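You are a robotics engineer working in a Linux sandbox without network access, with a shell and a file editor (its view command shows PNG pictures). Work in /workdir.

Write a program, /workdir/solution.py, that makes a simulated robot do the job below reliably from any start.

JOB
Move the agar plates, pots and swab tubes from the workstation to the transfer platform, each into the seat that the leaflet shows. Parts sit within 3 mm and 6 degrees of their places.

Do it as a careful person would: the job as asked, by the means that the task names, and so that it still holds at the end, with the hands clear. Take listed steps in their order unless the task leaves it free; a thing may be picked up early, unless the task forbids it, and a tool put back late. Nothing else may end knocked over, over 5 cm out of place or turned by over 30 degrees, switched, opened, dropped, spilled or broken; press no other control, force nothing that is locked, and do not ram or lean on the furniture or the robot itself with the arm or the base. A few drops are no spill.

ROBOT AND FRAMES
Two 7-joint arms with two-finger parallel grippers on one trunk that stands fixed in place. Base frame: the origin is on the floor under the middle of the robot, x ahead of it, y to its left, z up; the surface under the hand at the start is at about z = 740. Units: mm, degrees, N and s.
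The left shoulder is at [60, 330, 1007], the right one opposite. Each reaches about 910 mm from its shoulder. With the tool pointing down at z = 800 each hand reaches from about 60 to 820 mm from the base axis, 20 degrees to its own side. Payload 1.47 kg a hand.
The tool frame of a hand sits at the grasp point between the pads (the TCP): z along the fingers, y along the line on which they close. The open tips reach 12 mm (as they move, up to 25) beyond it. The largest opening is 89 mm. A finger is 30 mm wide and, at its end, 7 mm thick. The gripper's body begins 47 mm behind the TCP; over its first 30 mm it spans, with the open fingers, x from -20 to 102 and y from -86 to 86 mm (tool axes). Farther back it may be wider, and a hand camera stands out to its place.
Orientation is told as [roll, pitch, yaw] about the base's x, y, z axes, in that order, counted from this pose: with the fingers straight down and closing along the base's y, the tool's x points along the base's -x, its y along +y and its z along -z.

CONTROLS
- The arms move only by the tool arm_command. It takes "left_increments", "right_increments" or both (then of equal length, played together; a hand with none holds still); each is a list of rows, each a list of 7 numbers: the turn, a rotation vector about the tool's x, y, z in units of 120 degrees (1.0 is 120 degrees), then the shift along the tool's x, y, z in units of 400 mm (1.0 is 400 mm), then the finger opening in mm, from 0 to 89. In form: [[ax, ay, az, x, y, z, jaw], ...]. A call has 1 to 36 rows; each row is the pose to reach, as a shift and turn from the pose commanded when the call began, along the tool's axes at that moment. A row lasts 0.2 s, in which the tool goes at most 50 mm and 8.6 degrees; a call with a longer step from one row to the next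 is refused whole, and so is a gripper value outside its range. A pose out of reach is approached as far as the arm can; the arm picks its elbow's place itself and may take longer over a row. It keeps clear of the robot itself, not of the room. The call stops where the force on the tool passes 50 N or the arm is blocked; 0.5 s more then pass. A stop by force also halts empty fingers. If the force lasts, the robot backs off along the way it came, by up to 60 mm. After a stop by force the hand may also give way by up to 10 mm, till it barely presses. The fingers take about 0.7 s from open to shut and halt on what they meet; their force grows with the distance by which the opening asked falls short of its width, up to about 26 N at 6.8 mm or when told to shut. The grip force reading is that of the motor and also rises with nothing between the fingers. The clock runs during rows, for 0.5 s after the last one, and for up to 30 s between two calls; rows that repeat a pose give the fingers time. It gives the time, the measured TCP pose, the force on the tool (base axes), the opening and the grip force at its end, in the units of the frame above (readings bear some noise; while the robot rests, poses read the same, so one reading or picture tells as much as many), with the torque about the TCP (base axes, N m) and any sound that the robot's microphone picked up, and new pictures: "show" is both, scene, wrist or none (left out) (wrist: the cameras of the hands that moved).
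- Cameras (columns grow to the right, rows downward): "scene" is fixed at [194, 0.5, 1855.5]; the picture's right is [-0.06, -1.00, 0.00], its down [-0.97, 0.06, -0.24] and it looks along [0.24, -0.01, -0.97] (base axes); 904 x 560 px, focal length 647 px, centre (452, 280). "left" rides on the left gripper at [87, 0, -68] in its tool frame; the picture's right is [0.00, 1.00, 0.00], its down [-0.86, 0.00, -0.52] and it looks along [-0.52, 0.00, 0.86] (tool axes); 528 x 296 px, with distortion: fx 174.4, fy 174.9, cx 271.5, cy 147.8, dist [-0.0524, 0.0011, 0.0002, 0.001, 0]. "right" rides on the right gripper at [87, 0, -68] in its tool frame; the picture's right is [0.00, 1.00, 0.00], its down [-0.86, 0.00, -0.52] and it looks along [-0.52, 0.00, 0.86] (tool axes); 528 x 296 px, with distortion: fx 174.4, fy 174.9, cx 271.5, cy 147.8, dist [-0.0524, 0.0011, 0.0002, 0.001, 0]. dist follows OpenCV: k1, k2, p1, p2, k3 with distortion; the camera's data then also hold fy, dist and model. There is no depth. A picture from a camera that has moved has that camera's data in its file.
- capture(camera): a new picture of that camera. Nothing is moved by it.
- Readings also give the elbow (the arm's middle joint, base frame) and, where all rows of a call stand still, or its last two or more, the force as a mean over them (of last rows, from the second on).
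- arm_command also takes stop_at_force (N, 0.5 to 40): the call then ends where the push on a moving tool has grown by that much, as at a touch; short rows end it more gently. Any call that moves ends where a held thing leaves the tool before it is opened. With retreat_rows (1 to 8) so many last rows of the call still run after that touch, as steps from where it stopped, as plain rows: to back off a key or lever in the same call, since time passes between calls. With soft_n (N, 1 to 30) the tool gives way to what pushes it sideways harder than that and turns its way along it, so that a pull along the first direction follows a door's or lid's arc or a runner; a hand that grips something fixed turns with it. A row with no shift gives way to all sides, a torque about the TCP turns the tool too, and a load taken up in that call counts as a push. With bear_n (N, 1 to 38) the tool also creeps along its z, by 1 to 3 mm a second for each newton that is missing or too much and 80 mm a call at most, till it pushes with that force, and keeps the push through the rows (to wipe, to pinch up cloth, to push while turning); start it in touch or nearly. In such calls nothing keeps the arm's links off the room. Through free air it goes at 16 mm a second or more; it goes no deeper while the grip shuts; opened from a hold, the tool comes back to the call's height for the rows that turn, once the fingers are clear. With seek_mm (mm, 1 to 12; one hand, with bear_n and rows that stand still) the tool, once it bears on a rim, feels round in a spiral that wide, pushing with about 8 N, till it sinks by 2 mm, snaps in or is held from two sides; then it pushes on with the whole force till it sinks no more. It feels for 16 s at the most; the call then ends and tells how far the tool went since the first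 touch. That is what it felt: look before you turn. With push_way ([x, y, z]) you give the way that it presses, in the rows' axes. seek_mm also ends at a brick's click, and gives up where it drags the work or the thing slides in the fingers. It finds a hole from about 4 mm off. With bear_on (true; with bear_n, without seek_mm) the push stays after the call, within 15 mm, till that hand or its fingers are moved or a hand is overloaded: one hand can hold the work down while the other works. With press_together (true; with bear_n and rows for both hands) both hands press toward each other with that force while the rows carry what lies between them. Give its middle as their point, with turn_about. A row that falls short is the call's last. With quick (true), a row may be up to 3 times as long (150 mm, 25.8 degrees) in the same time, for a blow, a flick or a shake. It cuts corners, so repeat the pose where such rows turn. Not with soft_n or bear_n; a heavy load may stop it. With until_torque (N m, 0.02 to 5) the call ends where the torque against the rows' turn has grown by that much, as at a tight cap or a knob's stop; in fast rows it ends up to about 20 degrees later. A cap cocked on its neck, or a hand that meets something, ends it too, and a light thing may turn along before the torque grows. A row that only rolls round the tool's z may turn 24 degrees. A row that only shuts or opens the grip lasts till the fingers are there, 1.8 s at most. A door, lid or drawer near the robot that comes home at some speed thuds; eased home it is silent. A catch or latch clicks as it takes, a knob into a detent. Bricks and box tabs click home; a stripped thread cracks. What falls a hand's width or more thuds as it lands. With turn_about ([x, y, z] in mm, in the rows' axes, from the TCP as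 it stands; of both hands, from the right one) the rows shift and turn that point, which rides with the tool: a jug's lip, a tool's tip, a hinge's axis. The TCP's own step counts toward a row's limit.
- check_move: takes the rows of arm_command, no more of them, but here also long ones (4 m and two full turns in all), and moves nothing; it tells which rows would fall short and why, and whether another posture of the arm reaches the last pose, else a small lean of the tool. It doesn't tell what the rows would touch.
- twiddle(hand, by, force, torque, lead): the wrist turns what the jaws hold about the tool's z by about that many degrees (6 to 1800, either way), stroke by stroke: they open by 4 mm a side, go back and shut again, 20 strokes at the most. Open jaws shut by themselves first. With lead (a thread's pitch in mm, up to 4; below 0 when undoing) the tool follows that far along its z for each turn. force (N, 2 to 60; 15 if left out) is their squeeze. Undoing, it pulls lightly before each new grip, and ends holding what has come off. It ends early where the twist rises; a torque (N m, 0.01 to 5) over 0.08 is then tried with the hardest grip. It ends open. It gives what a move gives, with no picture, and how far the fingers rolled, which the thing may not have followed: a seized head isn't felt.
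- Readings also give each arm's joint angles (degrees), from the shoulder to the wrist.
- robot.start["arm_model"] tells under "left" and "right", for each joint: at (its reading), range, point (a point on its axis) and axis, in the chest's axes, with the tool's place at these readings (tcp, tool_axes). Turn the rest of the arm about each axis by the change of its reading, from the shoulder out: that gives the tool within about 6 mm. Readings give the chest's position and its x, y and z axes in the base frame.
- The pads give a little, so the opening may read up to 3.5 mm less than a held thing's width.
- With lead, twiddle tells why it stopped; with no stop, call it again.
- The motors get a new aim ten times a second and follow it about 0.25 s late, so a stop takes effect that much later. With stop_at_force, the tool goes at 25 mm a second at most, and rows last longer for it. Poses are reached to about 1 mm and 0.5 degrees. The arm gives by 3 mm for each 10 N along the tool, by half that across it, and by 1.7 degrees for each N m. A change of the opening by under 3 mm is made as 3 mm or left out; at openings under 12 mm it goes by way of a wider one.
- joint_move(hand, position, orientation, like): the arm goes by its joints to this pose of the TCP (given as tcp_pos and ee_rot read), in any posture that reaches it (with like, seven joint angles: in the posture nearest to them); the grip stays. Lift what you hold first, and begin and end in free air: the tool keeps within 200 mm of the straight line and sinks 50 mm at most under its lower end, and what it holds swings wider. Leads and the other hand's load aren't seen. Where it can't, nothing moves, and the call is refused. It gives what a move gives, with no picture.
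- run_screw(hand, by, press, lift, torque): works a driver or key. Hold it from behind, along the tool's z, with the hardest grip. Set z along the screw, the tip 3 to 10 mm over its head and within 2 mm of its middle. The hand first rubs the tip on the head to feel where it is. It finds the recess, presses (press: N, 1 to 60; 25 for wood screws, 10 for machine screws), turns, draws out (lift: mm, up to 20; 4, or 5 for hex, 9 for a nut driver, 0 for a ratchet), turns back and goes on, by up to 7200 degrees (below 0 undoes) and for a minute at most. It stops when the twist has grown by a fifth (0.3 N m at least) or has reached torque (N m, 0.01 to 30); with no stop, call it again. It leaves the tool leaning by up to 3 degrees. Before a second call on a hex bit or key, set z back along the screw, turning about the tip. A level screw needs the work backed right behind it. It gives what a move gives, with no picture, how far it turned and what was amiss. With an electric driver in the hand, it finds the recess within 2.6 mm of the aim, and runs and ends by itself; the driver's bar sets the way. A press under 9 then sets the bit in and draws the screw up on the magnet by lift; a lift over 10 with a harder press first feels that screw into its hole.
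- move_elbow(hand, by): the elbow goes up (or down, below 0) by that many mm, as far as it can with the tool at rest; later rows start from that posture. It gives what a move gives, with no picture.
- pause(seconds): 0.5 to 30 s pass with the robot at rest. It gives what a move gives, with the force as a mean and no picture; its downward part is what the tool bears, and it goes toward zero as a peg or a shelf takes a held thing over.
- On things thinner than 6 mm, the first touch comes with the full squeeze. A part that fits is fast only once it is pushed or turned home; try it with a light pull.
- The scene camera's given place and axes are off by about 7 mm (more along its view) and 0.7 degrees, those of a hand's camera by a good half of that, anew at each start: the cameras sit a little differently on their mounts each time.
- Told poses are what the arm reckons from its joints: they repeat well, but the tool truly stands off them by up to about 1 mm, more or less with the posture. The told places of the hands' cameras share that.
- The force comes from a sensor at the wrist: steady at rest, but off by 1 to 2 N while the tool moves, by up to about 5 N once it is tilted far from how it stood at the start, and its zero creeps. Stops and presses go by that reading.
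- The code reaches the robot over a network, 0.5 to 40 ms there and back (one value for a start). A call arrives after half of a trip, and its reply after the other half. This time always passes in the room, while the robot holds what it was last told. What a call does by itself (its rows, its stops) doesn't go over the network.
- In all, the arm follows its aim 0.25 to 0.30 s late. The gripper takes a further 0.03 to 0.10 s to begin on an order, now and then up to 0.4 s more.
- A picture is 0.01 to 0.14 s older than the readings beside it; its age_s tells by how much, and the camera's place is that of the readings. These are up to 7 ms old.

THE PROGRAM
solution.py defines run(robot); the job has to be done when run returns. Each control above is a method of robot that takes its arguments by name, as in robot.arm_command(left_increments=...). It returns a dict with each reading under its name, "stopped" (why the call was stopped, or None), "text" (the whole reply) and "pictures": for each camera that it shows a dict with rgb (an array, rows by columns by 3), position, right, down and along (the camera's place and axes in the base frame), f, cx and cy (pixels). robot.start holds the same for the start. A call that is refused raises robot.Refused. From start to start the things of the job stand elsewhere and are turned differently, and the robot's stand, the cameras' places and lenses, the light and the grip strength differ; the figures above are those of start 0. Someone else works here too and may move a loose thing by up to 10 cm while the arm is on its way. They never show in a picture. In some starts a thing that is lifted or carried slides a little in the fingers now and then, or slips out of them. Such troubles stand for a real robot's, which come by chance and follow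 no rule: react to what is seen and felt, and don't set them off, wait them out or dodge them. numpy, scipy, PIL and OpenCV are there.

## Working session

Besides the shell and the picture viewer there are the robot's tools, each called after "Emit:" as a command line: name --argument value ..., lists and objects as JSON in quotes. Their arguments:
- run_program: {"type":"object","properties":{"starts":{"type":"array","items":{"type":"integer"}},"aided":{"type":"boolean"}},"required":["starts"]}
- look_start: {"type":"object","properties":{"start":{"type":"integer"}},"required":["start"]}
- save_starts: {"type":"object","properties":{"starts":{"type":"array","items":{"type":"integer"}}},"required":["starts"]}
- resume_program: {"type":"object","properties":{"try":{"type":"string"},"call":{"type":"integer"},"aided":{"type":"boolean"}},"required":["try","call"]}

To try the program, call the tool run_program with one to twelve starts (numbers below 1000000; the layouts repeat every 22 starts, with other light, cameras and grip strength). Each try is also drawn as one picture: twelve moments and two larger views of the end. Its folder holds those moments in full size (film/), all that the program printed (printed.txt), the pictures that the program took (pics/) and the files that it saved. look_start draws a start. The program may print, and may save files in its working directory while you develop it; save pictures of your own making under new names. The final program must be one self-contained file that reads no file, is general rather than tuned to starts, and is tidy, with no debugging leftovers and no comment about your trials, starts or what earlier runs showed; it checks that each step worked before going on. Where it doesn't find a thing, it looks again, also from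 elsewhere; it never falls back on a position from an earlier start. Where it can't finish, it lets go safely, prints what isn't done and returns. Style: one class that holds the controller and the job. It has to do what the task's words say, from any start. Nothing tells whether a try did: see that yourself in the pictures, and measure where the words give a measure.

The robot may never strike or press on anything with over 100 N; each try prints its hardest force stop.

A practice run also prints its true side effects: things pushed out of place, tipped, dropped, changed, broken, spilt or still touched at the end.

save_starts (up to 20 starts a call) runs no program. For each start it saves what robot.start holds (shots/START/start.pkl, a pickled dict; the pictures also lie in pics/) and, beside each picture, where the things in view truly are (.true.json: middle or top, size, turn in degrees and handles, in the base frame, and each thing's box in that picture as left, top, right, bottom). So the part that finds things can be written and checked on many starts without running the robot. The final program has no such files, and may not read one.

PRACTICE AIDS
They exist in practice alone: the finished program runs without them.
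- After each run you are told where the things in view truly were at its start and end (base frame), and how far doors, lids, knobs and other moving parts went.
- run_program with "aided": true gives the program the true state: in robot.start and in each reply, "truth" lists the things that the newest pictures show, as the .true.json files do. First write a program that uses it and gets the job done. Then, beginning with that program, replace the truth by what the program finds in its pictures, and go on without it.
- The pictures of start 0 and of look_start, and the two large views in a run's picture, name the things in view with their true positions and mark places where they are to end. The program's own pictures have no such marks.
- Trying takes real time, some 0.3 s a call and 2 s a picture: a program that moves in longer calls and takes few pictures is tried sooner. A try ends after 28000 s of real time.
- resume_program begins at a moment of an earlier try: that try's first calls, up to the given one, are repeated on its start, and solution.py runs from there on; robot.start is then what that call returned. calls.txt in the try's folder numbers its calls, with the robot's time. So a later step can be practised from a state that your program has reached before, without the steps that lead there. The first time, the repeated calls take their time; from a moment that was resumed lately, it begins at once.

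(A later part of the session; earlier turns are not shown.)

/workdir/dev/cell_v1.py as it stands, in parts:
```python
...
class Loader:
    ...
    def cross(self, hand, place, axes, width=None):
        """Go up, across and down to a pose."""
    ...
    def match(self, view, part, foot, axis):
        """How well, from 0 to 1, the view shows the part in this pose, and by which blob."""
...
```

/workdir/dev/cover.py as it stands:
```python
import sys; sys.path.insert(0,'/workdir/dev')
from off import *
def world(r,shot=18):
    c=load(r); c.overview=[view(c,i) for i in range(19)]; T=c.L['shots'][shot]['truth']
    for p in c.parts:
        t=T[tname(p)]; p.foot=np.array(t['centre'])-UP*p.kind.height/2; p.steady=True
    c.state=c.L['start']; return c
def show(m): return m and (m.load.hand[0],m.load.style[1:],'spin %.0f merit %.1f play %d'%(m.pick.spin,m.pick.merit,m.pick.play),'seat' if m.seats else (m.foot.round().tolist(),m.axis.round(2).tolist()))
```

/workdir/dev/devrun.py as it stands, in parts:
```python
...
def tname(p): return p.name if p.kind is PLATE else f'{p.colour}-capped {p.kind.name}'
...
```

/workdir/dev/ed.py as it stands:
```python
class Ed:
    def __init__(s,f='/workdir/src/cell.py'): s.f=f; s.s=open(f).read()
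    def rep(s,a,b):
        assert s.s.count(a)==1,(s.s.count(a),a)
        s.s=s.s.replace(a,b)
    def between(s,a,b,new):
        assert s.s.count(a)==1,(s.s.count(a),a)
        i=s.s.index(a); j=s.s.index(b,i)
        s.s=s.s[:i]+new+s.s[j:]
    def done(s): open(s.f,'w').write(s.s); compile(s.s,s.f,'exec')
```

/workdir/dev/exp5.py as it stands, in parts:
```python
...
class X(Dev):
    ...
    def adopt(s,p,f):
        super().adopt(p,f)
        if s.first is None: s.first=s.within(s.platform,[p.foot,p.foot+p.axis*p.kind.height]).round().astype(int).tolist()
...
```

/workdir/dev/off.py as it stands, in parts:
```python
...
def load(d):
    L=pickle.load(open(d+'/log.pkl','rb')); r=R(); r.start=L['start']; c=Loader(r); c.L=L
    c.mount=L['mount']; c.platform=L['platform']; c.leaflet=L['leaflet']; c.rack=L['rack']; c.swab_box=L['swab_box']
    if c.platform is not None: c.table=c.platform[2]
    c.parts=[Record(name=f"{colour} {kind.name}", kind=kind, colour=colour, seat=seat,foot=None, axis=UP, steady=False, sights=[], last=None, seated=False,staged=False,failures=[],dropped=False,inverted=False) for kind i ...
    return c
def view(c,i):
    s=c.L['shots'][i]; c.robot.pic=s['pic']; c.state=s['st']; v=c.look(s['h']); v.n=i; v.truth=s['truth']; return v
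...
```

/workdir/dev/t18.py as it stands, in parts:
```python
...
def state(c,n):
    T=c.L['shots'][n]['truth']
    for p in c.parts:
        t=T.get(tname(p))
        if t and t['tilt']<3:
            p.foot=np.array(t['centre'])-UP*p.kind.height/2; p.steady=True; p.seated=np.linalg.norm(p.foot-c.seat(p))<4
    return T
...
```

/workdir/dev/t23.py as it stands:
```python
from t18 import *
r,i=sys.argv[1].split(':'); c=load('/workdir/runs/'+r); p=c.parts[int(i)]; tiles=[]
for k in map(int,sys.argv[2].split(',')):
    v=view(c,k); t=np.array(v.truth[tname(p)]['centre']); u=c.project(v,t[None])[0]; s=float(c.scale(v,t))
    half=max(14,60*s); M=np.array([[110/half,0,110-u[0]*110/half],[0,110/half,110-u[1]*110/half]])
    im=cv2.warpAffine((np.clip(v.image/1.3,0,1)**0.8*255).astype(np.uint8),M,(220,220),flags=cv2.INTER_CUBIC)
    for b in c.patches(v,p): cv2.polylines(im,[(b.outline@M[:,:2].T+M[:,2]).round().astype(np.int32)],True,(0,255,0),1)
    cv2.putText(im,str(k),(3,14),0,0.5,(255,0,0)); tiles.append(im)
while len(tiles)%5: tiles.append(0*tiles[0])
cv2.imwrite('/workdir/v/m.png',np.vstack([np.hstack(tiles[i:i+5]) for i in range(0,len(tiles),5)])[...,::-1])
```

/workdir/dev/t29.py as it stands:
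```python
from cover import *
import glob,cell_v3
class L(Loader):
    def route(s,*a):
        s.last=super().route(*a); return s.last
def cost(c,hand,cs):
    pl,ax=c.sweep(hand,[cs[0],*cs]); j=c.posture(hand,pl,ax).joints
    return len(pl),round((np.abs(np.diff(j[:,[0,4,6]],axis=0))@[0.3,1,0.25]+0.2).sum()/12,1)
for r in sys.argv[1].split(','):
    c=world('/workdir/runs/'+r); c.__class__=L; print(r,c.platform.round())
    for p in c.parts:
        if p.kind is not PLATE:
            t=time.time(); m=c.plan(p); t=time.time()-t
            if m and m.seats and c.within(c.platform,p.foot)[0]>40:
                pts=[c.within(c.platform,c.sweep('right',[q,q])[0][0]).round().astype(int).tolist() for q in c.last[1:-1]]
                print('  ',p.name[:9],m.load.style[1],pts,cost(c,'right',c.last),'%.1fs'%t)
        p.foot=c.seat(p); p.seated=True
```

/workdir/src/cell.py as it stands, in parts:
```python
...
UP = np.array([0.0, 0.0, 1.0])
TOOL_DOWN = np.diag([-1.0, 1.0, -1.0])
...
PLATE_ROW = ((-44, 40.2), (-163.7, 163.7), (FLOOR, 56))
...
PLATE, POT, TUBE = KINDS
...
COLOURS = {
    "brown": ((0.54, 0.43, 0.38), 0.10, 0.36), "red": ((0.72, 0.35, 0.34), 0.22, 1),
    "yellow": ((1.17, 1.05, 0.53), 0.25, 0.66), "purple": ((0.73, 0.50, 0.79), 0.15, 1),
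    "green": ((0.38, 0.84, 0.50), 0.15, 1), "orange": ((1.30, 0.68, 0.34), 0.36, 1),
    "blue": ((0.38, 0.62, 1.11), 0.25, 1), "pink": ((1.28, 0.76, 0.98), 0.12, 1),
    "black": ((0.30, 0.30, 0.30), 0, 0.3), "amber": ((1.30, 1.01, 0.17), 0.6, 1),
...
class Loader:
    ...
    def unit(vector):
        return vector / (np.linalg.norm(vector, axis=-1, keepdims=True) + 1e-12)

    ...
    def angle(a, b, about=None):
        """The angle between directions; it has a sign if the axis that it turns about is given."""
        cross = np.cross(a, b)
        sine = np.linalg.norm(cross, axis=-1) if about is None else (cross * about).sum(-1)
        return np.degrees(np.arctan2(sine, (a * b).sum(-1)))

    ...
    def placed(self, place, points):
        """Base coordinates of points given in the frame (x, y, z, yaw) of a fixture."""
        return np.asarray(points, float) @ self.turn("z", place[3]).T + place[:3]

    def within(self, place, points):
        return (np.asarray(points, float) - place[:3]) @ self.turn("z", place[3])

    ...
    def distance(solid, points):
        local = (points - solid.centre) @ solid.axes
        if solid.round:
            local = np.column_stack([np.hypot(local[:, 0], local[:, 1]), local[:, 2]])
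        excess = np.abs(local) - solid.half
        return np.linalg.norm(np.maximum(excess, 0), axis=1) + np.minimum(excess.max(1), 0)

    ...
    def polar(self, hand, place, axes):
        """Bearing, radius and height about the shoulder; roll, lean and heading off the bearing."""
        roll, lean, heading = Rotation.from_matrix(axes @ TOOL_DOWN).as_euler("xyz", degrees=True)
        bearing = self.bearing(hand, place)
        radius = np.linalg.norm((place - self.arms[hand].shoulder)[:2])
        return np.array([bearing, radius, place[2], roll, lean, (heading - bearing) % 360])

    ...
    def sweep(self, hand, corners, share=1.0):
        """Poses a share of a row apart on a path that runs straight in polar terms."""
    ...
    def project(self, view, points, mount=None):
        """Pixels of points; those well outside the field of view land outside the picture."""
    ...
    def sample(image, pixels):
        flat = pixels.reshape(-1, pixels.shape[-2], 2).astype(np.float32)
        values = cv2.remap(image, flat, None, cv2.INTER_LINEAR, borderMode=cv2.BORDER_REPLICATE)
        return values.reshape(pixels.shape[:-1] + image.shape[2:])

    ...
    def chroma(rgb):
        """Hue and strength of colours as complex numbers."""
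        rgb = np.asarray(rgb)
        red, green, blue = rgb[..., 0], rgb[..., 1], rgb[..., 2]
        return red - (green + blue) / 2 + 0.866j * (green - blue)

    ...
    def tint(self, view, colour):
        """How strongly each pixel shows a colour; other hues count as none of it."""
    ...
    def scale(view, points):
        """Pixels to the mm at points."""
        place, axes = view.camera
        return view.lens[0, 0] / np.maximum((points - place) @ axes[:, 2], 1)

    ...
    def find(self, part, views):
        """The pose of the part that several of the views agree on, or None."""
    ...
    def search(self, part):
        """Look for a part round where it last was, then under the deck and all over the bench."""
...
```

```bash
cd /workdir/dev; cp ../src/cell.py cell_v4.py; cat > /tmp/e.py <<'EOF'
from ed import Ed
e=Ed()
e.rep('''# with the usual one first, the sprawl is how far from under its mark a leaning part may touch, the
# slope is that of a lying one, the lanes are where it may be carried past the platform (their x), and
# the seats run from left to right.''','''# with the usual one first, the sprawl is how far from under its mark a leaning part may touch, the
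# slope is that of a lying one, and the seats run from left to right.''')
e.rep('''           lanes=(), colours=("brown", "red", "yellow", "purple"),''','''           colours=("brown", "red", "yellow", "purple"),''')
e.rep(''' depth=14.0, lanes=(-150, -100),''',''' depth=14.0,''')
e.rep(''' depth=27.8, lanes=(-15, -150),''',''' depth=27.8,''')
e.rep('''# How high the foot of a part is carried in its lane.
LANE_HEIGHT = 98.0''','''# Where a part that can roll is carried past the platform's front (x), and how high its foot is there.
LANES, LANE_HEIGHT = (-150, -100), 98.0''')
e.rep('''        Each has two points, as bearing, radius and greatest height. Between places at the back, a
        load keeps low in a lane where it could be got at if it fell.
        """
        places, axes = (poses[[0, -1]] for poses in self.sweep(hand, [start, start, goal]))
        if load and self.within(self.platform, places)[:, 0].min() > PLATE_ROW[0][1]:
            sides = np.clip(self.within(self.platform, places)[:, 1], -150, 150)
            height = LANE_HEIGHT - (axes[1] @ load.foot)[2]
            for lane in load.part.kind.lanes:
                points = self.placed(self.platform, [(lane, y, height) for y in sides])
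                yield np.array([self.polar(hand, point, TOOL_DOWN)[:3] for point in points])
''','''        Each has two points, as bearing, radius and greatest height. Between places at the back, a
        part that can roll keeps low in a lane over open table, where it can be got at if it falls.
        """
        places, axes = (poses[[0, -1]] for poses in self.sweep(hand, [start, start, goal]))
        if load and load.part.kind is not PLATE:
            depths, sides, _ = self.within(self.platform, places).T
            height = LANE_HEIGHT - (axes[1] @ load.foot)[2]
            for lane in LANES if depths.min() > PLATE_ROW[0][1] else ():
                points = self.placed(self.platform, [(lane, y, height) for y in sides.clip(-150, 300)])
                yield np.array([self.polar(hand, point, TOOL_DOWN)[:3] for point in points])
''')
e.done()
EOF
python /tmp/e.py; ls ../runs | tail -30 | tr '\n' ' '; python t29.py 026_88,026_89,026_90,026_91 2>&1 | cut -c1-220
```

```text
022_start68 022_start69 022_start72 022_start73 023_start25 023_start27 023_start3 023_start47 023_start49 023_start5 023_start69 023_start71 024_start75 024_start76 024_start77 024_start78 024_start79 024_start80 024_start81 024_start82 025_start83 025_start84 025_start85 025_start86 025_start87 025_start88 026_start85 026_start89 026_start90 026_start91 Traceback (most recent call last):
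  File "/workdir/dev/t29.py", line 10, in <module>
    c=world('/workdir/runs/'+r); c.__class__=L; print(r,c.platform.round())
  File "/workdir/dev/cover.py", line 4, in world
    c=load(r); c.overview=[view(c,i) for i in range(19)]; T=c.L['shots'][shot]['truth']
  File "/workdir/dev/off.py", line 10, in load
    L=pickle.load(open(d+'/log.pkl','rb')); r=R(); r.start=L['start']; c=Loader(r); c.L=L
                  ~~~~^^^^^^^^^^^^^^^^^^^
FileNotFoundError: [Errno 2] No such file or directory: '/workdir/runs/026_88/log.pkl'Traceback (most recent call last):
  File "/tmp/e.py", line 1, in <module>
    from ed import Ed
ModuleNotFoundError: No module named 'ed'
```

```bash
cd /workdir/dev; PYTHONPATH=. python /tmp/e.py; python t29.py 025_start88,026_start89,026_start90,026_start91,024_start75 2>&1 | cut -c1-220
```

```text
Traceback (most recent call last):
  File "/workdir/dev/t29.py", line 10, in <module>
    c=world('/workdir/runs/'+r); c.__class__=L; print(r,c.platform.round())
  File "/workdir/dev/cover.py", line 6, in world
    t=T[tname(p)]; p.foot=np.array(t['centre'])-UP*p.kind.height/2; p.steady=True
      ~^^^^^^^^^^
KeyError: 'purple agar plate'
```

```bash
cd /workdir/dev; cat cover.py | head -30; cat devrun.py; python t29.py 026_start89,026_start90,026_start91,024_start75 2>&1 | cut -c1-220
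```

```text
import sys; sys.path.insert(0,'/workdir/dev')
from off import *
def world(r,shot=18):
    c=load(r); c.overview=[view(c,i) for i in range(19)]; T=c.L['shots'][shot]['truth']
    for p in c.parts:
        t=T[tname(p)]; p.foot=np.array(t['centre'])-UP*p.kind.height/2; p.steady=True
    c.state=c.L['start']; return c
def show(m): return m and (m.load.hand[0],m.load.style[1:],'spin %.0f merit %.1f play %d'%(m.pick.spin,m.pick.merit,m.pick.play),'seat' if m.seats else (m.foot.round().tolist(),m.axis.round(2).tolist()))
import sys,time,pickle,traceback,numpy as np
import cell
np.set_printoptions(suppress=True,linewidth=200)
from cell import *
CAP=1300
class Proxy:
    def __init__(s,r,log): s.r=r; s.start=r.start; s.Refused=r.Refused; s.log=log; s.n=0; s.truth={}; s.pic=None; s.caps=0
    def __getattr__(s,name):
        f=getattr(s.r,name)
        def g(**k):
            s.n+=1
            if s.n==CAP: raise RuntimeError('call cap')
            try: o=f(**k)
            except s.Refused as e:
                s.log(f'REFUSED {name} {str(e)[:300]}'); raise
            for t in o.get('truth') or []: s.truth[t['name']]=t
            if name=='capture':
                s.caps+=1
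                if s.truth and not o.get('truth'): s.log('no truth',s.caps,list(o.keys())[-4:])
            if name=='capture': s.pic=o['pictures'][k['camera']]
            if o.get('stopped') and 'stop_at_force' not in k and 'sank' not in o['stopped']: s.log(f'STOPPED {name} {o["stopped"]}')
            return o
        return g
def tname(p): return p.name if p.kind is PLATE else f'{p.colour}-capped {p.kind.name}'
class Dev(Loader):
    swiv=0; elb=999; jm=0
    def __init__(s,robot):
        s.f=open('dev.txt','w'); s.shots=[]; s.t0=time.process_time()
        super().__init__(Proxy(robot,s.log))
    def log(s,*a):
        print(f'[{s.robot.n} {s.state["clock"]:.0f}s cpu{time.process_time()-s.t0:.0f}]',*a,file=s.f,flush=True)
    def look(s,hand):
        v=super().look(hand); v.n=len(s.shots)
        s.shots.append(dict(h=hand,pic=s.robot.pic,st={k:x for k,x in s.state.items() if k not in('pictures','truth','text','arm_model')},truth=dict(s.robot.truth),load=s.load and (s.load.part.name,s.load.foot,s.load.axis),call=s.robot.n))
        return v
    def err(s,p,foot=None,axis=None):
        t=s.robot.truth.get(tname(p))
        if foot is None: foot,axis=p.foot,p.axis
        if foot is None: return f'{p.name}: MISSING'
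        c=foot+axis*p.kind.height/2
        if not t: return f'{p.name}: {c.round(1)} tilt {s.angle(axis,UP):.0f}'
        return f'{p.name}: err {(c-t["centre"]).round(1)} tilt {s.angle(axis,UP):.0f}/{t["tilt"]} {"steady" if p.steady else "ASKEW"}{" INV" if p.inverted else ""} n{len(p.sights)}'
    def reach(s,hand,place,axes,width=None):
        try: super().reach(hand,place,axes,width)
        except Setback as e:
            if 'slipped' not in str(e): s.log('REACH FAIL',hand,s.polar(hand,place,axes).round(),s.polar_now(hand).round(),np.round(s.state[hand+'_joint angles']),e)
            raise
    def command(s,control,**a):
        l=s.load
        try:
            super().command(control,**a)
            for h in HANDS:
                s.swiv=max(s.swiv,abs(s.state[h+'_joint angles'][2]))
            if s.platform is not None: s.elb=min(s.elb,s.state['right_elbow'][1]-s.platform[1])
        except Setback as e:
            if l and not s.load: s.log('SLIP',l.part.name,'from',np.round(s.p0),'at',s.pose(l.hand)[0].round(),'t %.1f'%(s.state['clock']-s.t1),s.state['stopped'] and s.state['stopped'][:16])
            raise
    def set_jaw(s,hand,width):
        super().set_jaw(hand,width); s.p0=s.pose(hand)[0]; s.t1=s.state['clock']
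    def straighten(s,hand):
        q=np.round(s.state[hand+'_joint angles']); n=s.robot.n; t=s.state['clock']; p=s.pose(hand)[0]; super().straighten(hand)
        if s.robot.n>n: s.jm+=1; s.log('   straighten',hand,q,np.round(s.state[hand+'_joint angles']),'t %.1f'%(s.state['clock']-t),(s.pose(hand)[0]-p).round(),'LOADED' if s.load and s.load.hand==hand else '')
    def calibrate(s,hand,views,settled):
        ok=super().calibrate(hand,views,settled); s.log('calib',hand,len(views),ok,s.platform.round(1),s.mount[hand].round(2),s.agree); return ok
    def align(s,views,*a):
        f=super().align(views,*a); s.agree=round(f.share,2); return f
    def read_plan(s,views):
        p=super().read_plan(views); s.log('plan',len(views),p and [q.colour for q in p]); return p
    def save(s):
        st={k:v for k,v in s.robot.start.items()}
        pickle.dump(dict(start=st,shots=s.shots,mount=s.mount,platform=s.platform,leaflet=s.leaflet,rack=s.rack,swab_box=s.swab_box),open('log.pkl','wb'))
    def survey(s):
        super().survey()
        s.log('leaflet',s.leaflet.round(1),'rack',s.rack is not None and s.rack.round(1),'box',s.swab_box and (s.swab_box.centre.round(),s.swab_box.half.round()))
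        for p in s.parts: s.log('  ',s.err(p))
    def plan(s,part,*a,**k):
        m=super().plan(part,*a,**k)
        s.log('PLAN',part.name,part.foot.round(),m and (m.load.style,'spin %.0f merit %.1f play %d'%(m.pick.spin,m.pick.merit,m.pick.play),'seat' if m.seats else m.foot.round())); return m
    def sight(s,hand,part):
        try: r=super().sight(hand,part)
        finally: s.log('  sight',len(s.shots)-1,s.err(part))
        return r
    def rel(s,tag):
        l=s.load
        if not s.robot.truth: return
        s.robot.capture(camera=l.hand); t=s.robot.truth[tname(l.part)]; p,R=s.pose(l.hand)
        d=(np.array(t['centre'])-p)@R-(l.foot+l.axis*l.part.kind.height/2)
        s.log('  ',tag,'rel(tool)',d.round(1),'tilt',t['tilt'],'SLID' if np.linalg.norm(d)>2.5 or t['tilt']>2 else '')
    def insert(s,place,axes,depth):
        s.rel('over'); n=s.robot.n; r=super().insert(place,axes,depth)
        s.log('   insert',r,(s.pose(s.load.hand)[0]-place).round(1),'calls',s.robot.n-n); return r
    def slide(s,hand,place,*a,**k):
        if 'bear_n' in k: s.log('   SEEK' if 'seek_mm' in k else '   PRESS')
        return super().slide(hand,place,*a,**k)
    def sits(s,view,part):
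        r=super().sits(view,part)
        if not r and sys._getframe(1).f_code.co_name=='advance': s.log('   NOT SITTING',view.n,part.name)
        return r
    def follow_others(s,view,target):
        old=[p.foot for p in s.parts]; r=super().follow_others(view,target)
        for p,o in zip(s.parts,old):
            if p.foot is not o: s.log('   OTHER MOVED',view.n,o.round(),s.err(p))
        return r
    def search(s,part):
        try: super().search(part)
        finally: s.log('  SEARCHED',len(s.shots)-1,s.err(part),s.robot.truth.get(tname(part),{}).get('centre'))
    def inspect(s):
        super().inspect(); s.log('inspect',[p.name for p in s.parts if not p.seated])
    def advance(s,part):
        try: super().advance(part)
        except Setback as e: s.log('SETBACK',e); raise
    def attempt(s,step,*a):
        try: step(*a)
        except Setback as e:
            if step!=s.advance: s.log('SETBACK2',e)
            return e
    def result(s):
        s.robot.capture(camera='scene'); out=[]
        for p in s.parts:
            t=s.robot.truth.get(tname(p))
            if t:
                e=np.array(t['centre'])-s.seat(p)-UP*p.kind.height/2
                out.append(f"{p.colour[:3]}{e.round().astype(int).tolist()}t{t['tilt']}"+('' if p.seated else '!'))
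        s.log('RESULT',' '.join(out)); s.log('STATS swivel %.0f elbow %.0f jm %d'%(s.swiv,s.elb,s.jm))
def run(robot):
    d=Dev(robot)
    try:
        d.run(); d.result()
    except Exception: d.log(traceback.format_exc()[-600:])
    d.save()
026_start89 [ 556. -234.  740.    0.]
   green pot 0 [[121, 39, 311], [-150, 47, 174], [-150, 126, 174], [87, 126, 311]] (27, np.float64(1.3)) 2.5s
   green swa 15 [[171, 282, 151], [-150, 282, 170], [-150, -135, 187], [83, -135, 206]] (31, np.float64(2.6)) 1.2s
   black swa 25 [[169, 326, 150], [-150, 300, 169], [-150, -95, 186], [81, -95, 205]] (30, np.float64(2.3)) 1.0s
   pink swab 15 [[170, 237, 151], [-150, 237, 170], [-150, -56, 187], [84, -56, 206]] (27, np.float64(2.3)) 1.0s
026_start90 [ 556. -134.  740.    0.]
   green swa 35 [[166, 281, 149], [-150, 281, 168], [-150, -132, 185], [80, -132, 204]] (31, np.float64(8.5)) 1.1s
   black swa 35 [[167, 324, 149], [-150, 300, 168], [-150, -94, 185], [79, -94, 204]] (30, np.float64(7.0)) 0.7s
   pink swab 25 [[168, 236, 150], [-150, 236, 169], [-150, -56, 186], [81, -56, 205]] (26, np.float64(2.4)) 1.0s
026_start91 [ 607. -285.  740.    0.]
   blue pot 0 [[43, 222, 112], [-150, 191, 141], [-150, 0, 174], [87, 0, 193]] (19, np.float64(1.3)) 0.5s
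   green pot 15 [[44, 385, 118], [-150, 300, 137], [-150, 125, 165], [74, 158, 173]] (20, np.float64(1.6)) 0.3s
   green swa 25 [[167, 283, 150], [-150, 283, 170], [-150, -134, 186], [81, -134, 205]] (30, np.float64(2.8)) 1.1s
   black swa 25 [[168, 327, 150], [-150, 300, 170], [-150, -95, 186], [81, -95, 205]] (29, np.float64(2.7)) 1.4s
   pink swab 25 [[167, 238, 150], [-150, 238, 170], [-150, -55, 186], [81, -55, 205]] (26, np.float64(2.0)) 1.1s
024_start75 [ 557. -185.  740.    0.]
   orange po 15 [[147, 154, 171], [-150, 154, 172], [-150, 62, 173], [72, 93, 173]] (21, np.float64(1.7)) 1.1s
   green swa 25 [[167, 282, 150], [-150, 282, 169], [-150, -135, 186], [81, -135, 205]] (31, np.float64(3.3)) 1.1s
   black swa 35 [[166, 324, 149], [-150, 300, 168], [-150, -103, 185], [87, -103, 204]] (30, np.float64(10.0)) 0.4s
   pink swab 15 [[169, 238, 151], [-150, 238, 170], [-150, -56, 187], [84, -56, 206]] (27, np.float64(1.9)) 0.9s
```

```bash
cd /workdir/dev; grep -n -E "pink swab|CASE" ../runs/026_start90/dev.txt | cut -c1-190 | sed -n 1,60p; cat t18.py
```

```text
14:[107 124s cpu55]    pink swab tube: err [-0.1 -0.   0.4] tilt 0/0 steady n5
78:[446 632s cpu81] PLAN pink swab tube [729. 105. 746.] (('right', 25, (76, 15)), 'spin 210 merit 10.8 play 18', 'seat')
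79:[454 641s cpu81]   sight 65 pink swab tube: err [-1.7  0.4  0.4] tilt 0/0 steady n5
80:[456 644s cpu81]   sight 66 pink swab tube: err [-1.1  0.6  0.4] tilt 0/0 steady n5
82:[466 664s cpu82] PLAN pink swab tube [ 643. -189.  792.] (('right', 0, (76, 15)), 'spin 80 merit 11.0 play 18', 'seat')
83:[474 672s cpu82]   sight 68 pink swab tube: err [-0.7  2.   0.4] tilt 0/0 steady n0
84:[476 676s cpu82]   sight 69 pink swab tube: err [-0.8  2.1  0.4] tilt 0/0 steady n0
85:[510 716s cpu87]   SEARCHED 74 pink swab tube: err [ 28.8 -20.8  35.3] tilt 5/89 ASKEW n5 [489.0, -310.0, 747.0]
86:[510 716s cpu87] PLAN pink swab tube [ 518. -334.  740.] (('right', 0, (76, 15)), 'spin 88 merit 10.7 play 18', 'seat')
87:[513 722s cpu88]   sight 75 pink swab tube: MISSING
88:[513 722s cpu88] SETBACK the pink swab tube is not where it was
89:[542 754s cpu92]   SEARCHED 80 pink swab tube: err [ 28.9 -21.6  35.2] tilt 6/89 ASKEW n5 [489.0, -310.0, 747.0]
90:[542 754s cpu93] PLAN pink swab tube [ 518. -336.  740.] (('right', 0, (76, 15)), 'spin 128 merit 10.6 play 18', 'seat')
91:[546 761s cpu94]   sight 81 pink swab tube: MISSING
92:[546 761s cpu94] SETBACK the pink swab tube is not where it was
93:[574 791s cpu98]   SEARCHED 86 pink swab tube: err [ 29.6 -20.4  35.3] tilt 4/89 ASKEW n5 [489.0, -310.0, 747.0]
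94:[574 791s cpu98] PLAN pink swab tube [ 520. -333.  740.] (('right', 15, (76, 15)), 'spin 196 merit 11.0 play 18', 'seat')
95:[581 802s cpu99]   sight 87 pink swab tube: err [ 40.5 -13.5  35.4] tilt 0/89 steady n1
96:[581 802s cpu100] PLAN pink swab tube [ 529. -323.  740.] (('right', 0, (76, 15)), 'spin 70 merit 11.0 play 18', 'seat')
97:[588 811s cpu100]   sight 88 pink swab tube: MISSING
98:[588 811s cpu100] SETBACK the pink swab tube is not where it was
99:[618 843s cpu104]   SEARCHED 93 pink swab tube: err [ 29.4 -20.9  35.2] tilt 5/89 ASKEW n5 [489.0, -310.0, 747.0]
100:[618 843s cpu104] PLAN pink swab tube [ 520. -335.  740.] (('right', 15, (76, 15)), 'spin 197 merit 11.0 play 18', 'seat')
101:[625 853s cpu105]   sight 94 pink swab tube: err [ 40.3 -13.5  35.4] tilt 0/89 steady n1
102:[625 853s cpu106] PLAN pink swab tube [ 529. -324.  740.] (('right', 0, (76, 15)), 'spin 110 merit 11.0 play 18', 'seat')
103:[630 860s cpu106]   sight 95 pink swab tube: MISSING
104:[630 860s cpu106] SETBACK the pink swab tube is not where it was
105:[658 890s cpu110]   SEARCHED 100 pink swab tube: err [ 29.5 -21.7  35.2] tilt 6/89 ASKEW n5 [489.0, -310.0, 747.0]
106:[658 890s cpu110] PLAN pink swab tube [ 519. -336.  740.] (('right', 15, (76, 15)), 'spin 200 merit 10.9 play 18', 'seat')
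107:[665 901s cpu111]   sight 101 pink swab tube: err [ 40.8 -12.3  35.4] tilt 0/89 steady n1
108:[665 901s cpu112] PLAN pink swab tube [ 530. -322.  740.] (('right', 15, (76, 15)), 'spin 180 merit 11.0 play 18', 'seat')
109:[667 904s cpu112]   sight 102 pink swab tube: err [ 43.7 -18.1  35.4] tilt 0/89 steady n1
110:[670 908s cpu113]   sight 103 pink swab tube: MISSING
111:[670 908s cpu113] SETBACK the pink swab tube is not where it was
112:[694 934s cpu116]   SEARCHED 108 pink swab tube: err [ 30.  -22.9  35. ] tilt 8/89 ASKEW n5 [489.0, -310.0, 747.0]
113:[694 934s cpu117] PLAN pink swab tube [ 521. -338.  740.] (('right', 15, (76, 15)), 'spin 211 merit 11.0 play 18', 'seat')
114:[701 945s cpu118]   sight 109 pink swab tube: err [38.7 -9.8 35.4] tilt 0/89 steady n1
115:[701 945s cpu118] PLAN pink swab tube [ 528. -320.  740.] (('right', 15, (76, 15)), 'spin 280 merit 10.2 play 18', 'seat')
116:[706 951s cpu119]   sight 110 pink swab tube: err [29.5 -4.  35.4] tilt 0/89 steady n1
117:[706 951s cpu120] PLAN pink swab tube [ 518. -314.  740.] (('right', 15, (76, 15)), 'spin 280 merit 10.2 play 18', 'seat')
118:[708 953s cpu120]   sight 111 pink swab tube: err [27.1 -3.  35.4] tilt 0/89 steady n1
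119:[710 956s cpu120]   sight 112 pink swab tube: MISSING
120:[710 956s cpu120] SETBACK the pink swab tube is not where it was
121:[741 989s cpu124]   SEARCHED 117 pink swab tube: err [ 29.7 -20.7  35.3] tilt 5/89 ASKEW n5 [489.0, -310.0, 747.0]
122:[741 989s cpu124] PLAN pink swab tube [ 520. -334.  740.] (('right', 15, (76, 15)), 'spin 200 merit 10.9 play 18', 'seat')
123:[748 1000s cpu125]   sight 118 pink swab tube: err [ 40.5 -13.   35.4] tilt 0/89 steady n1
124:[748 1000s cpu126] PLAN pink swab tube [ 530. -323.  740.] (('right', 25, (76, 15)), 'spin 100 merit 9.6 play 18', 'seat')
125:[756 1008s cpu126]   sight 119 pink swab tube: err [ 31.8 -26.1  35.4] tilt 0/89 steady n1
126:[756 1008s cpu127] PLAN pink swab tube [ 521. -336.  740.] (('right', 15, (76, 15)), 'spin 180 merit 11.0 play 18', 'seat')
127:[763 1015s cpu127]   sight 120 pink swab tube: err [ 42.  -20.8  35.4] tilt 0/89 steady n1
128:[763 1015s cpu127] CASE C [-15, -86, 98] mv1 -> [[-39, -200, 0], [-39, -193, 85]] LOST pink 297
138:[835 1115s cpu135] CASE C [-15, 111, 98] mv0 -> [[-13, 111, 69], [-17, 111, 154]] OK black 72
147:[886 1185s cpu142] CASE C [-15, -78, 98] mv0 -> [[-16, -80, 56], [-16, -80, 141]] OK black 51
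157:[1108 1548s cpu237] CASE C [30, 182, 101] mv0 -> [[34, 160, 6], [119, 168, 8]] LOST black 222
170:[1232 1720s cpu244] CASE C [12, 169, 100] mv0 -> [[8, 209, 9], [-5, 156, 74]] OK green 124
179:[1401 1971s cpu290] CASE C [-15, -90, 98] mv1 -> [[-331, -115, 6], [-342, -31, 8]] OK green 169
192:[1505 2102s cpu298] CASE C [-15, -131, 98] mv0 -> [[-127, -300, 6], [-95, -221, 8]] OK green 104
from off import *
def state(c,n):
    T=c.L['shots'][n]['truth']
    for p in c.parts:
        t=T.get(tname(p))
        if t and t['tilt']<3:
            p.foot=np.array(t['centre'])-UP*p.kind.height/2; p.steady=True; p.seated=np.linalg.norm(p.foot-c.seat(p))<4
    return T
if __name__=='__main__':
    r,a,b,i=sys.argv[1].split(':'); c=load('/workdir/runs/'+r); T=state(c,int(b)); p=c.parts[int(i)]; p.dropped=True; p.foot=None
    views=[view(c,k) for k in range(int(a),int(b)+1)]; print(T[tname(p)]['centre'])
    t=np.array(T[tname(p)]['centre'])
    for v in views:
        bl=c.patches(v,p); near=[(c.at_height(v,b.middle,t[2])[0].round()[:2].tolist(),round(b.area/(7.3*c.scale(v,t))**2,1)) for b in bl if np.linalg.norm(c.at_height(v,b.middle,t[2])[0]-t)<50]
        print(v.n,len(bl),near)
    for s in c.spots(p,views):
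        near=c.nearest_views(p,views,s); print('spot',s.round(),[v.n for v in near])
        if np.linalg.norm(s-t)<50:
            for ax in [UP]+c.directions(p,near,s):
                f=c.fit(p,near,s-ax*c.middle(p.kind),ax,(9,9,9,12,12),0.25*p.kind.radius+3); print('   ',ax.round(2),f.axis.round(2),f.foot.round(),f.quality.round(2),f.agreed.round(2).tolist())
```

```bash
cd /workdir/dev; python t18.py 026_start90:70:74:9 | cut -c1-250; python t23.py 026_start90:9 70,71,72,73,74,75,81,87,88,94
```

```text
[489.0, -310.0, 747.0]
70 1 [([517.0, -329.0], np.float64(4.2))]
71 1 [([518.0, -332.0], np.float64(2.7))]
72 1 [([518.0, -328.0], np.float64(3.6))]
73 1 [([517.0, -328.0], np.float64(4.9))]
74 1 [([519.0, -327.0], np.float64(4.2))]
spot [ 518. -328.  750.] [74, 73, 72, 70, 71]
    [0. 0. 1.] [0.   0.08 1.  ] [ 518. -334.  673.] [0.89 0.  ] [[0.8, 0.95, 0.84, 0.96, 0.66], [0.0, 0.0, 0.0, 0.0, 0.0]]
    [ 0.83 -0.55  0.09] [ 0.83 -0.56 -0.  ] [ 454. -285.  748.] [0.85 0.18] [[0.72, 0.89, 0.84, 0.91, 0.61], [0.19, 0.22, 0.23, 0.17, 0.11]]
    [ 0.48 -0.42 -0.77] [ 0.35 -0.34 -0.87] [ 492. -303.  817.] [0.85 0.04] [[0.66, 0.87, 0.91, 0.92, 0.58], [0.0, 0.18, 0.0, 0.0, 0.0]]
    [-0.09 -0.49 -0.87] [-0.04 -0.33 -0.94] [ 521. -303.  823.] [0.88 0.  ] [[0.67, 0.9, 0.93, 0.97, 0.77], [0.0, 0.0, 0.0, 0.0, 0.0]]
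```

View /workdir/v/m.png

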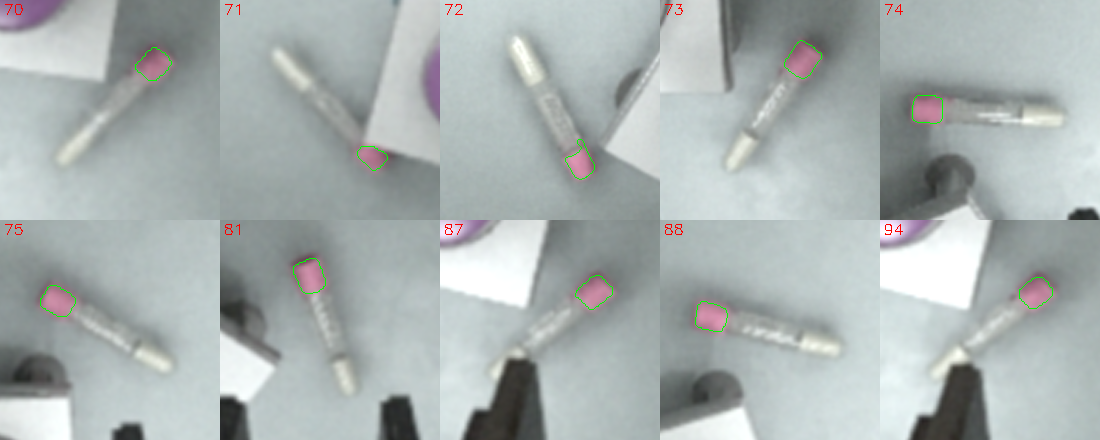

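```bash
cd /workdir/dev; cat > t30.py <<'EOF'
from t18 import *
r,a,b,i=sys.argv[1].split(':'); c=load('/workdir/runs/'+r); T=state(c,int(b)); p=c.parts[int(i)]
foot=np.array(eval(sys.argv[2]),float); ax=c.unit(np.array(eval(sys.argv[3]),float))
side=c.unit(np.cross(UP,ax))
for k in range(int(a),int(b)+1):
    v=view(c,k)
    pts=np.array([foot+ax*14+side*s for s in (0,4,7,10,14)])
    px=c.project(v,pts); col=c.sample(v.image,px)
    print(k,'scale %.2f'%c.scale(v,foot),col.round(2).tolist(),np.abs(c.chroma(col)).round(3),np.angle(c.chroma(col),deg=True).round(),c.sample(c.tint(v,'straw'),px).round(3))
print(np.angle(c.chroma(COLOURS['straw'][0]),deg=True),c.white)
EOF
python t30.py 026_start90:70:75:9 "[454,-285,747]" "[0.83,-0.56,0]" | sed 's/0000[0-9]*//g;s/9999[0-9]*/9/g' | cut -c1-330
```

```text
70 scale 0.57 [[1.07, 1.1, 1.029], [0.879, 0.92, 0.87], [0.769, 0.819, 0.8], [0.769, 0.829, 0.829], [0.81, 0.879, 0.87]] [0.06  0.042 0.045 0.06  0.066] [ 81. 110. 160. 178. 177.] [0.009 0.    0.    0.    0.   ]
71 scale 0.63 [[1.019, 1.049, 0.99], [0.709, 0.74, 0.69], [0.6, 0.639, 0.62], [0.589, 0.629, 0.629], [0.67, 0.73, 0.72]] [0.055 0.036 0.037 0.043 0.052] [ 92. 101. 156. 173. 175.] [0. 0. 0. 0. 0.]
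72 scale 1.05 [[1.289, 1.32, 1.259], [0.939, 0.97, 0.91], [0.649, 0.69, 0.68], [0.69, 0.759, 0.759], [0.81, 0.87, 0.879]] [0.054 0.051 0.043 0.055 0.062] [  83.   88.  157.  178. -178.] [0.004 0.    0.    0.    0.   ]
73 scale 0.80 [[1.139, 1.169, 1.09], [0.939, 0.98, 0.93], [0.8, 0.86, 0.839], [0.839, 0.889, 0.91], [0.86, 0.92, 0.92]] [0.062 0.046 0.05  0.062 0.065] [  84.  100.  168. -170.  179.] [0. 0. 0. 0. 0.]
74 scale 0.86 [[1.09, 1.12, 1.039], [1.11, 1.139, 1.08], [0.89, 0.949, 0.92], [0.86, 0.93, 0.93], [0.879, 0.939, 0.939]] [0.071 0.054 0.044 0.066 0.065] [  81.   89.  144. -178. -174.] [0.003 0.001 0.    0.    0.   ]
75 scale 0.64 [[1.09, 1.12, 1.049], [0.98, 1.019, 0.949], [0.85, 0.91, 0.879], [0.85, 0.91, 0.91], [0.86, 0.92, 0.92]] [0.062 0.059 0.05  0.058 0.063] [  85.   97.  150.  175. -177.] [0. 0. 0. 0. 0.]
59.999272219172674 {'right': array([145.83333333, 141.17647059, 142.15686275]), 'left': array([110.41666667, 105.88235294, 104.90196078])}
```

```bash
cd /workdir/dev; cat off.py; cat > ev2.py <<'EOF'
"""regression on logged searches: python ev2.py glob kindword [module]"""
import sys,re,glob,importlib
from t18 import *
mod=importlib.import_module(sys.argv[3] if len(sys.argv)>3 else 'cell')
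out=[]
for d in sorted(sum((glob.glob('/workdir/runs/'+g) for g in sys.argv[1].split(',')),[])):
    try: lines=open(d+'/dev.txt').read().splitlines(); c=load(d)
    except Exception: continue
    stale=min([int(re.match(r'\[(\d+)',l)[1]) for l in lines if 'no truth' in l]+[10**9])
    prev=0
    for l in lines:
        m=re.match(r'\[(\d+) ',l)
        if not m: continue
        n=int(m[1])
        s=re.search(r'SEARCHED (\d+) (\w+ [a-z ]+):',l)
        if s and sys.argv[2] in s[2] and n<stale:
            b=int(s[1]); ks=[k for k in range(b+1) if c.L['shots'][k]['call']>prev][:12]
            if ks:
                p=next(q for q in c.parts if q.name==s[2])
                for q in c.parts: q.foot=None; q.seated=False; q.axis=UP
                T=state(c,b); p.foot=None; p.seated=False; p.dropped=True
                t=T.get(tname(p))
                vs=[view(c,k) for k in ks]; first=None
                for j in range(2,len(vs)+1):
                    f=c.find(p,vs[:j])
                    if f: first=j; break
                if f: f=c.find(p,vs[:min(first+3,len(vs))])
                e=None
                if f:
                    c.adopt(p,f); e=np.linalg.norm(p.foot+p.axis*p.kind.height/2-t['centre'])
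                print(d.split('/')[-1],ks[0],b,p.colour,c.within(c.platform,t['centre']).round().astype(int).tolist(),'tilt',t['tilt'],'|',first,f and f.quality.round(2),'NONE' if e is None else '%.1f %s'%(e,'BAD' if e>4 else ''),flush=True)
        if 'straighten' not in l and 'REACH' not in l and 'calib' not in l: prev=n
EOF
time python ev2.py '023*,024*,025*,026*' swab > /tmp/old.txt; wc -l /tmp/old.txt; grep -c NONE /tmp/old.txt; grep -c BAD /tmp/old.txt
```

```text
import sys,pickle,numpy as np,time
sys.path.insert(0,'/workdir/src'); sys.path.insert(0,'/workdir/dev')
from cell import *
from devrun import tname
np.set_printoptions(suppress=True,linewidth=160)
class R:
    Refused=KeyError
    def capture(s,camera): return {'pictures':{camera:s.pic}}
def load(d):
    L=pickle.load(open(d+'/log.pkl','rb')); r=R(); r.start=L['start']; c=Loader(r); c.L=L
    c.mount=L['mount']; c.platform=L['platform']; c.leaflet=L['leaflet']; c.rack=L['rack']; c.swab_box=L['swab_box']
    if c.platform is not None: c.table=c.platform[2]
    c.parts=[Record(name=f"{colour} {kind.name}", kind=kind, colour=colour, seat=seat,foot=None, axis=UP, steady=False, sights=[], last=None, seated=False,staged=False,failures=[],dropped=False,inverted=False) for kind in KINDS for colour,seat in zip(kind.colours[::-1],kind.seats[::-1])]
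    return c
def view(c,i):
    s=c.L['shots'][i]; c.robot.pic=s['pic']; c.state=s['st']; v=c.look(s['h']); v.n=i; v.truth=s['truth']; return v
def err(c,p,T):
    t=T.get(tname(p))
    if p.foot is None: return f'{p.name}: MISSING'
    m=p.foot+p.axis*p.kind.height/2
    return f'{p.name}: err {(m-t["centre"]).round(1)} tilt {c.angle(p.axis,UP):.0f}/{t["tilt"]} {"steady" if p.steady else "ASKEW"} {[b.n for b in p.sights]}'
50 /tmp/old.txt
7
7Traceback (most recent call last):
  File "/workdir/dev/ev2.py", line 30, in <module>
    c.adopt(p,f); e=np.linalg.norm(p.foot+p.axis*p.kind.height/2-t['centre'])
                                                                 ~^^^^^^^^^^
TypeError: 'NoneType' object is not subscriptable

real	5m45.034s
user	5m17.304s
sys	0m14.939s
```

```bash
cd /workdir/dev; sed -i 's/^from cell import \*/import os,importlib\nglobals().update({k:v for k,v in vars(importlib.import_module(os.environ.get("CELL","cell"))).items() if k[0]!="_"})/' off.py; sed -i 's/^                t=T.get(tname(p))$/                t=T.get(tname(p))\n                if not t: continue/' ev2.py
cat > /tmp/e.py <<'EOF'
from ed import Ed
e=Ed()
e.rep('''LEEWAY = dict.fromkeys(COLOURS, 12) | {"green": 35, "blue": 22, "purple": 22, "pink": 20}''','''LEEWAY = dict.fromkeys(COLOURS, 12) | dict(green=35, blue=22, purple=22, pink=20, straw=50)''')
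e.rep('''                resting = min(self.distance(solid, ends).min() for solid in solids) < 11
''','''                resting = (min(self.distance(solid, ends).min() for solid in solids) < 11
                           and ends[:, 2].min() > self.table - 15)
''')
e.done()
EOF
PYTHONPATH=. python /tmp/e.py; export OMP_NUM_THREADS=1 OPENBLAS_NUM_THREADS=1; (CELL=cell_v4 python ev2.py '023*,024*,025*,026*' swab > /tmp/old.txt 2>&1 &) ; timeout 570 python ev2.py '023*,024*,025*,026*' swab > /tmp/new.txt 2>&1; wc -l /tmp/old.txt /tmp/new.txt
```

```text
   92 /tmp/old.txt
   92 /tmp/new.txt
  184 total
```

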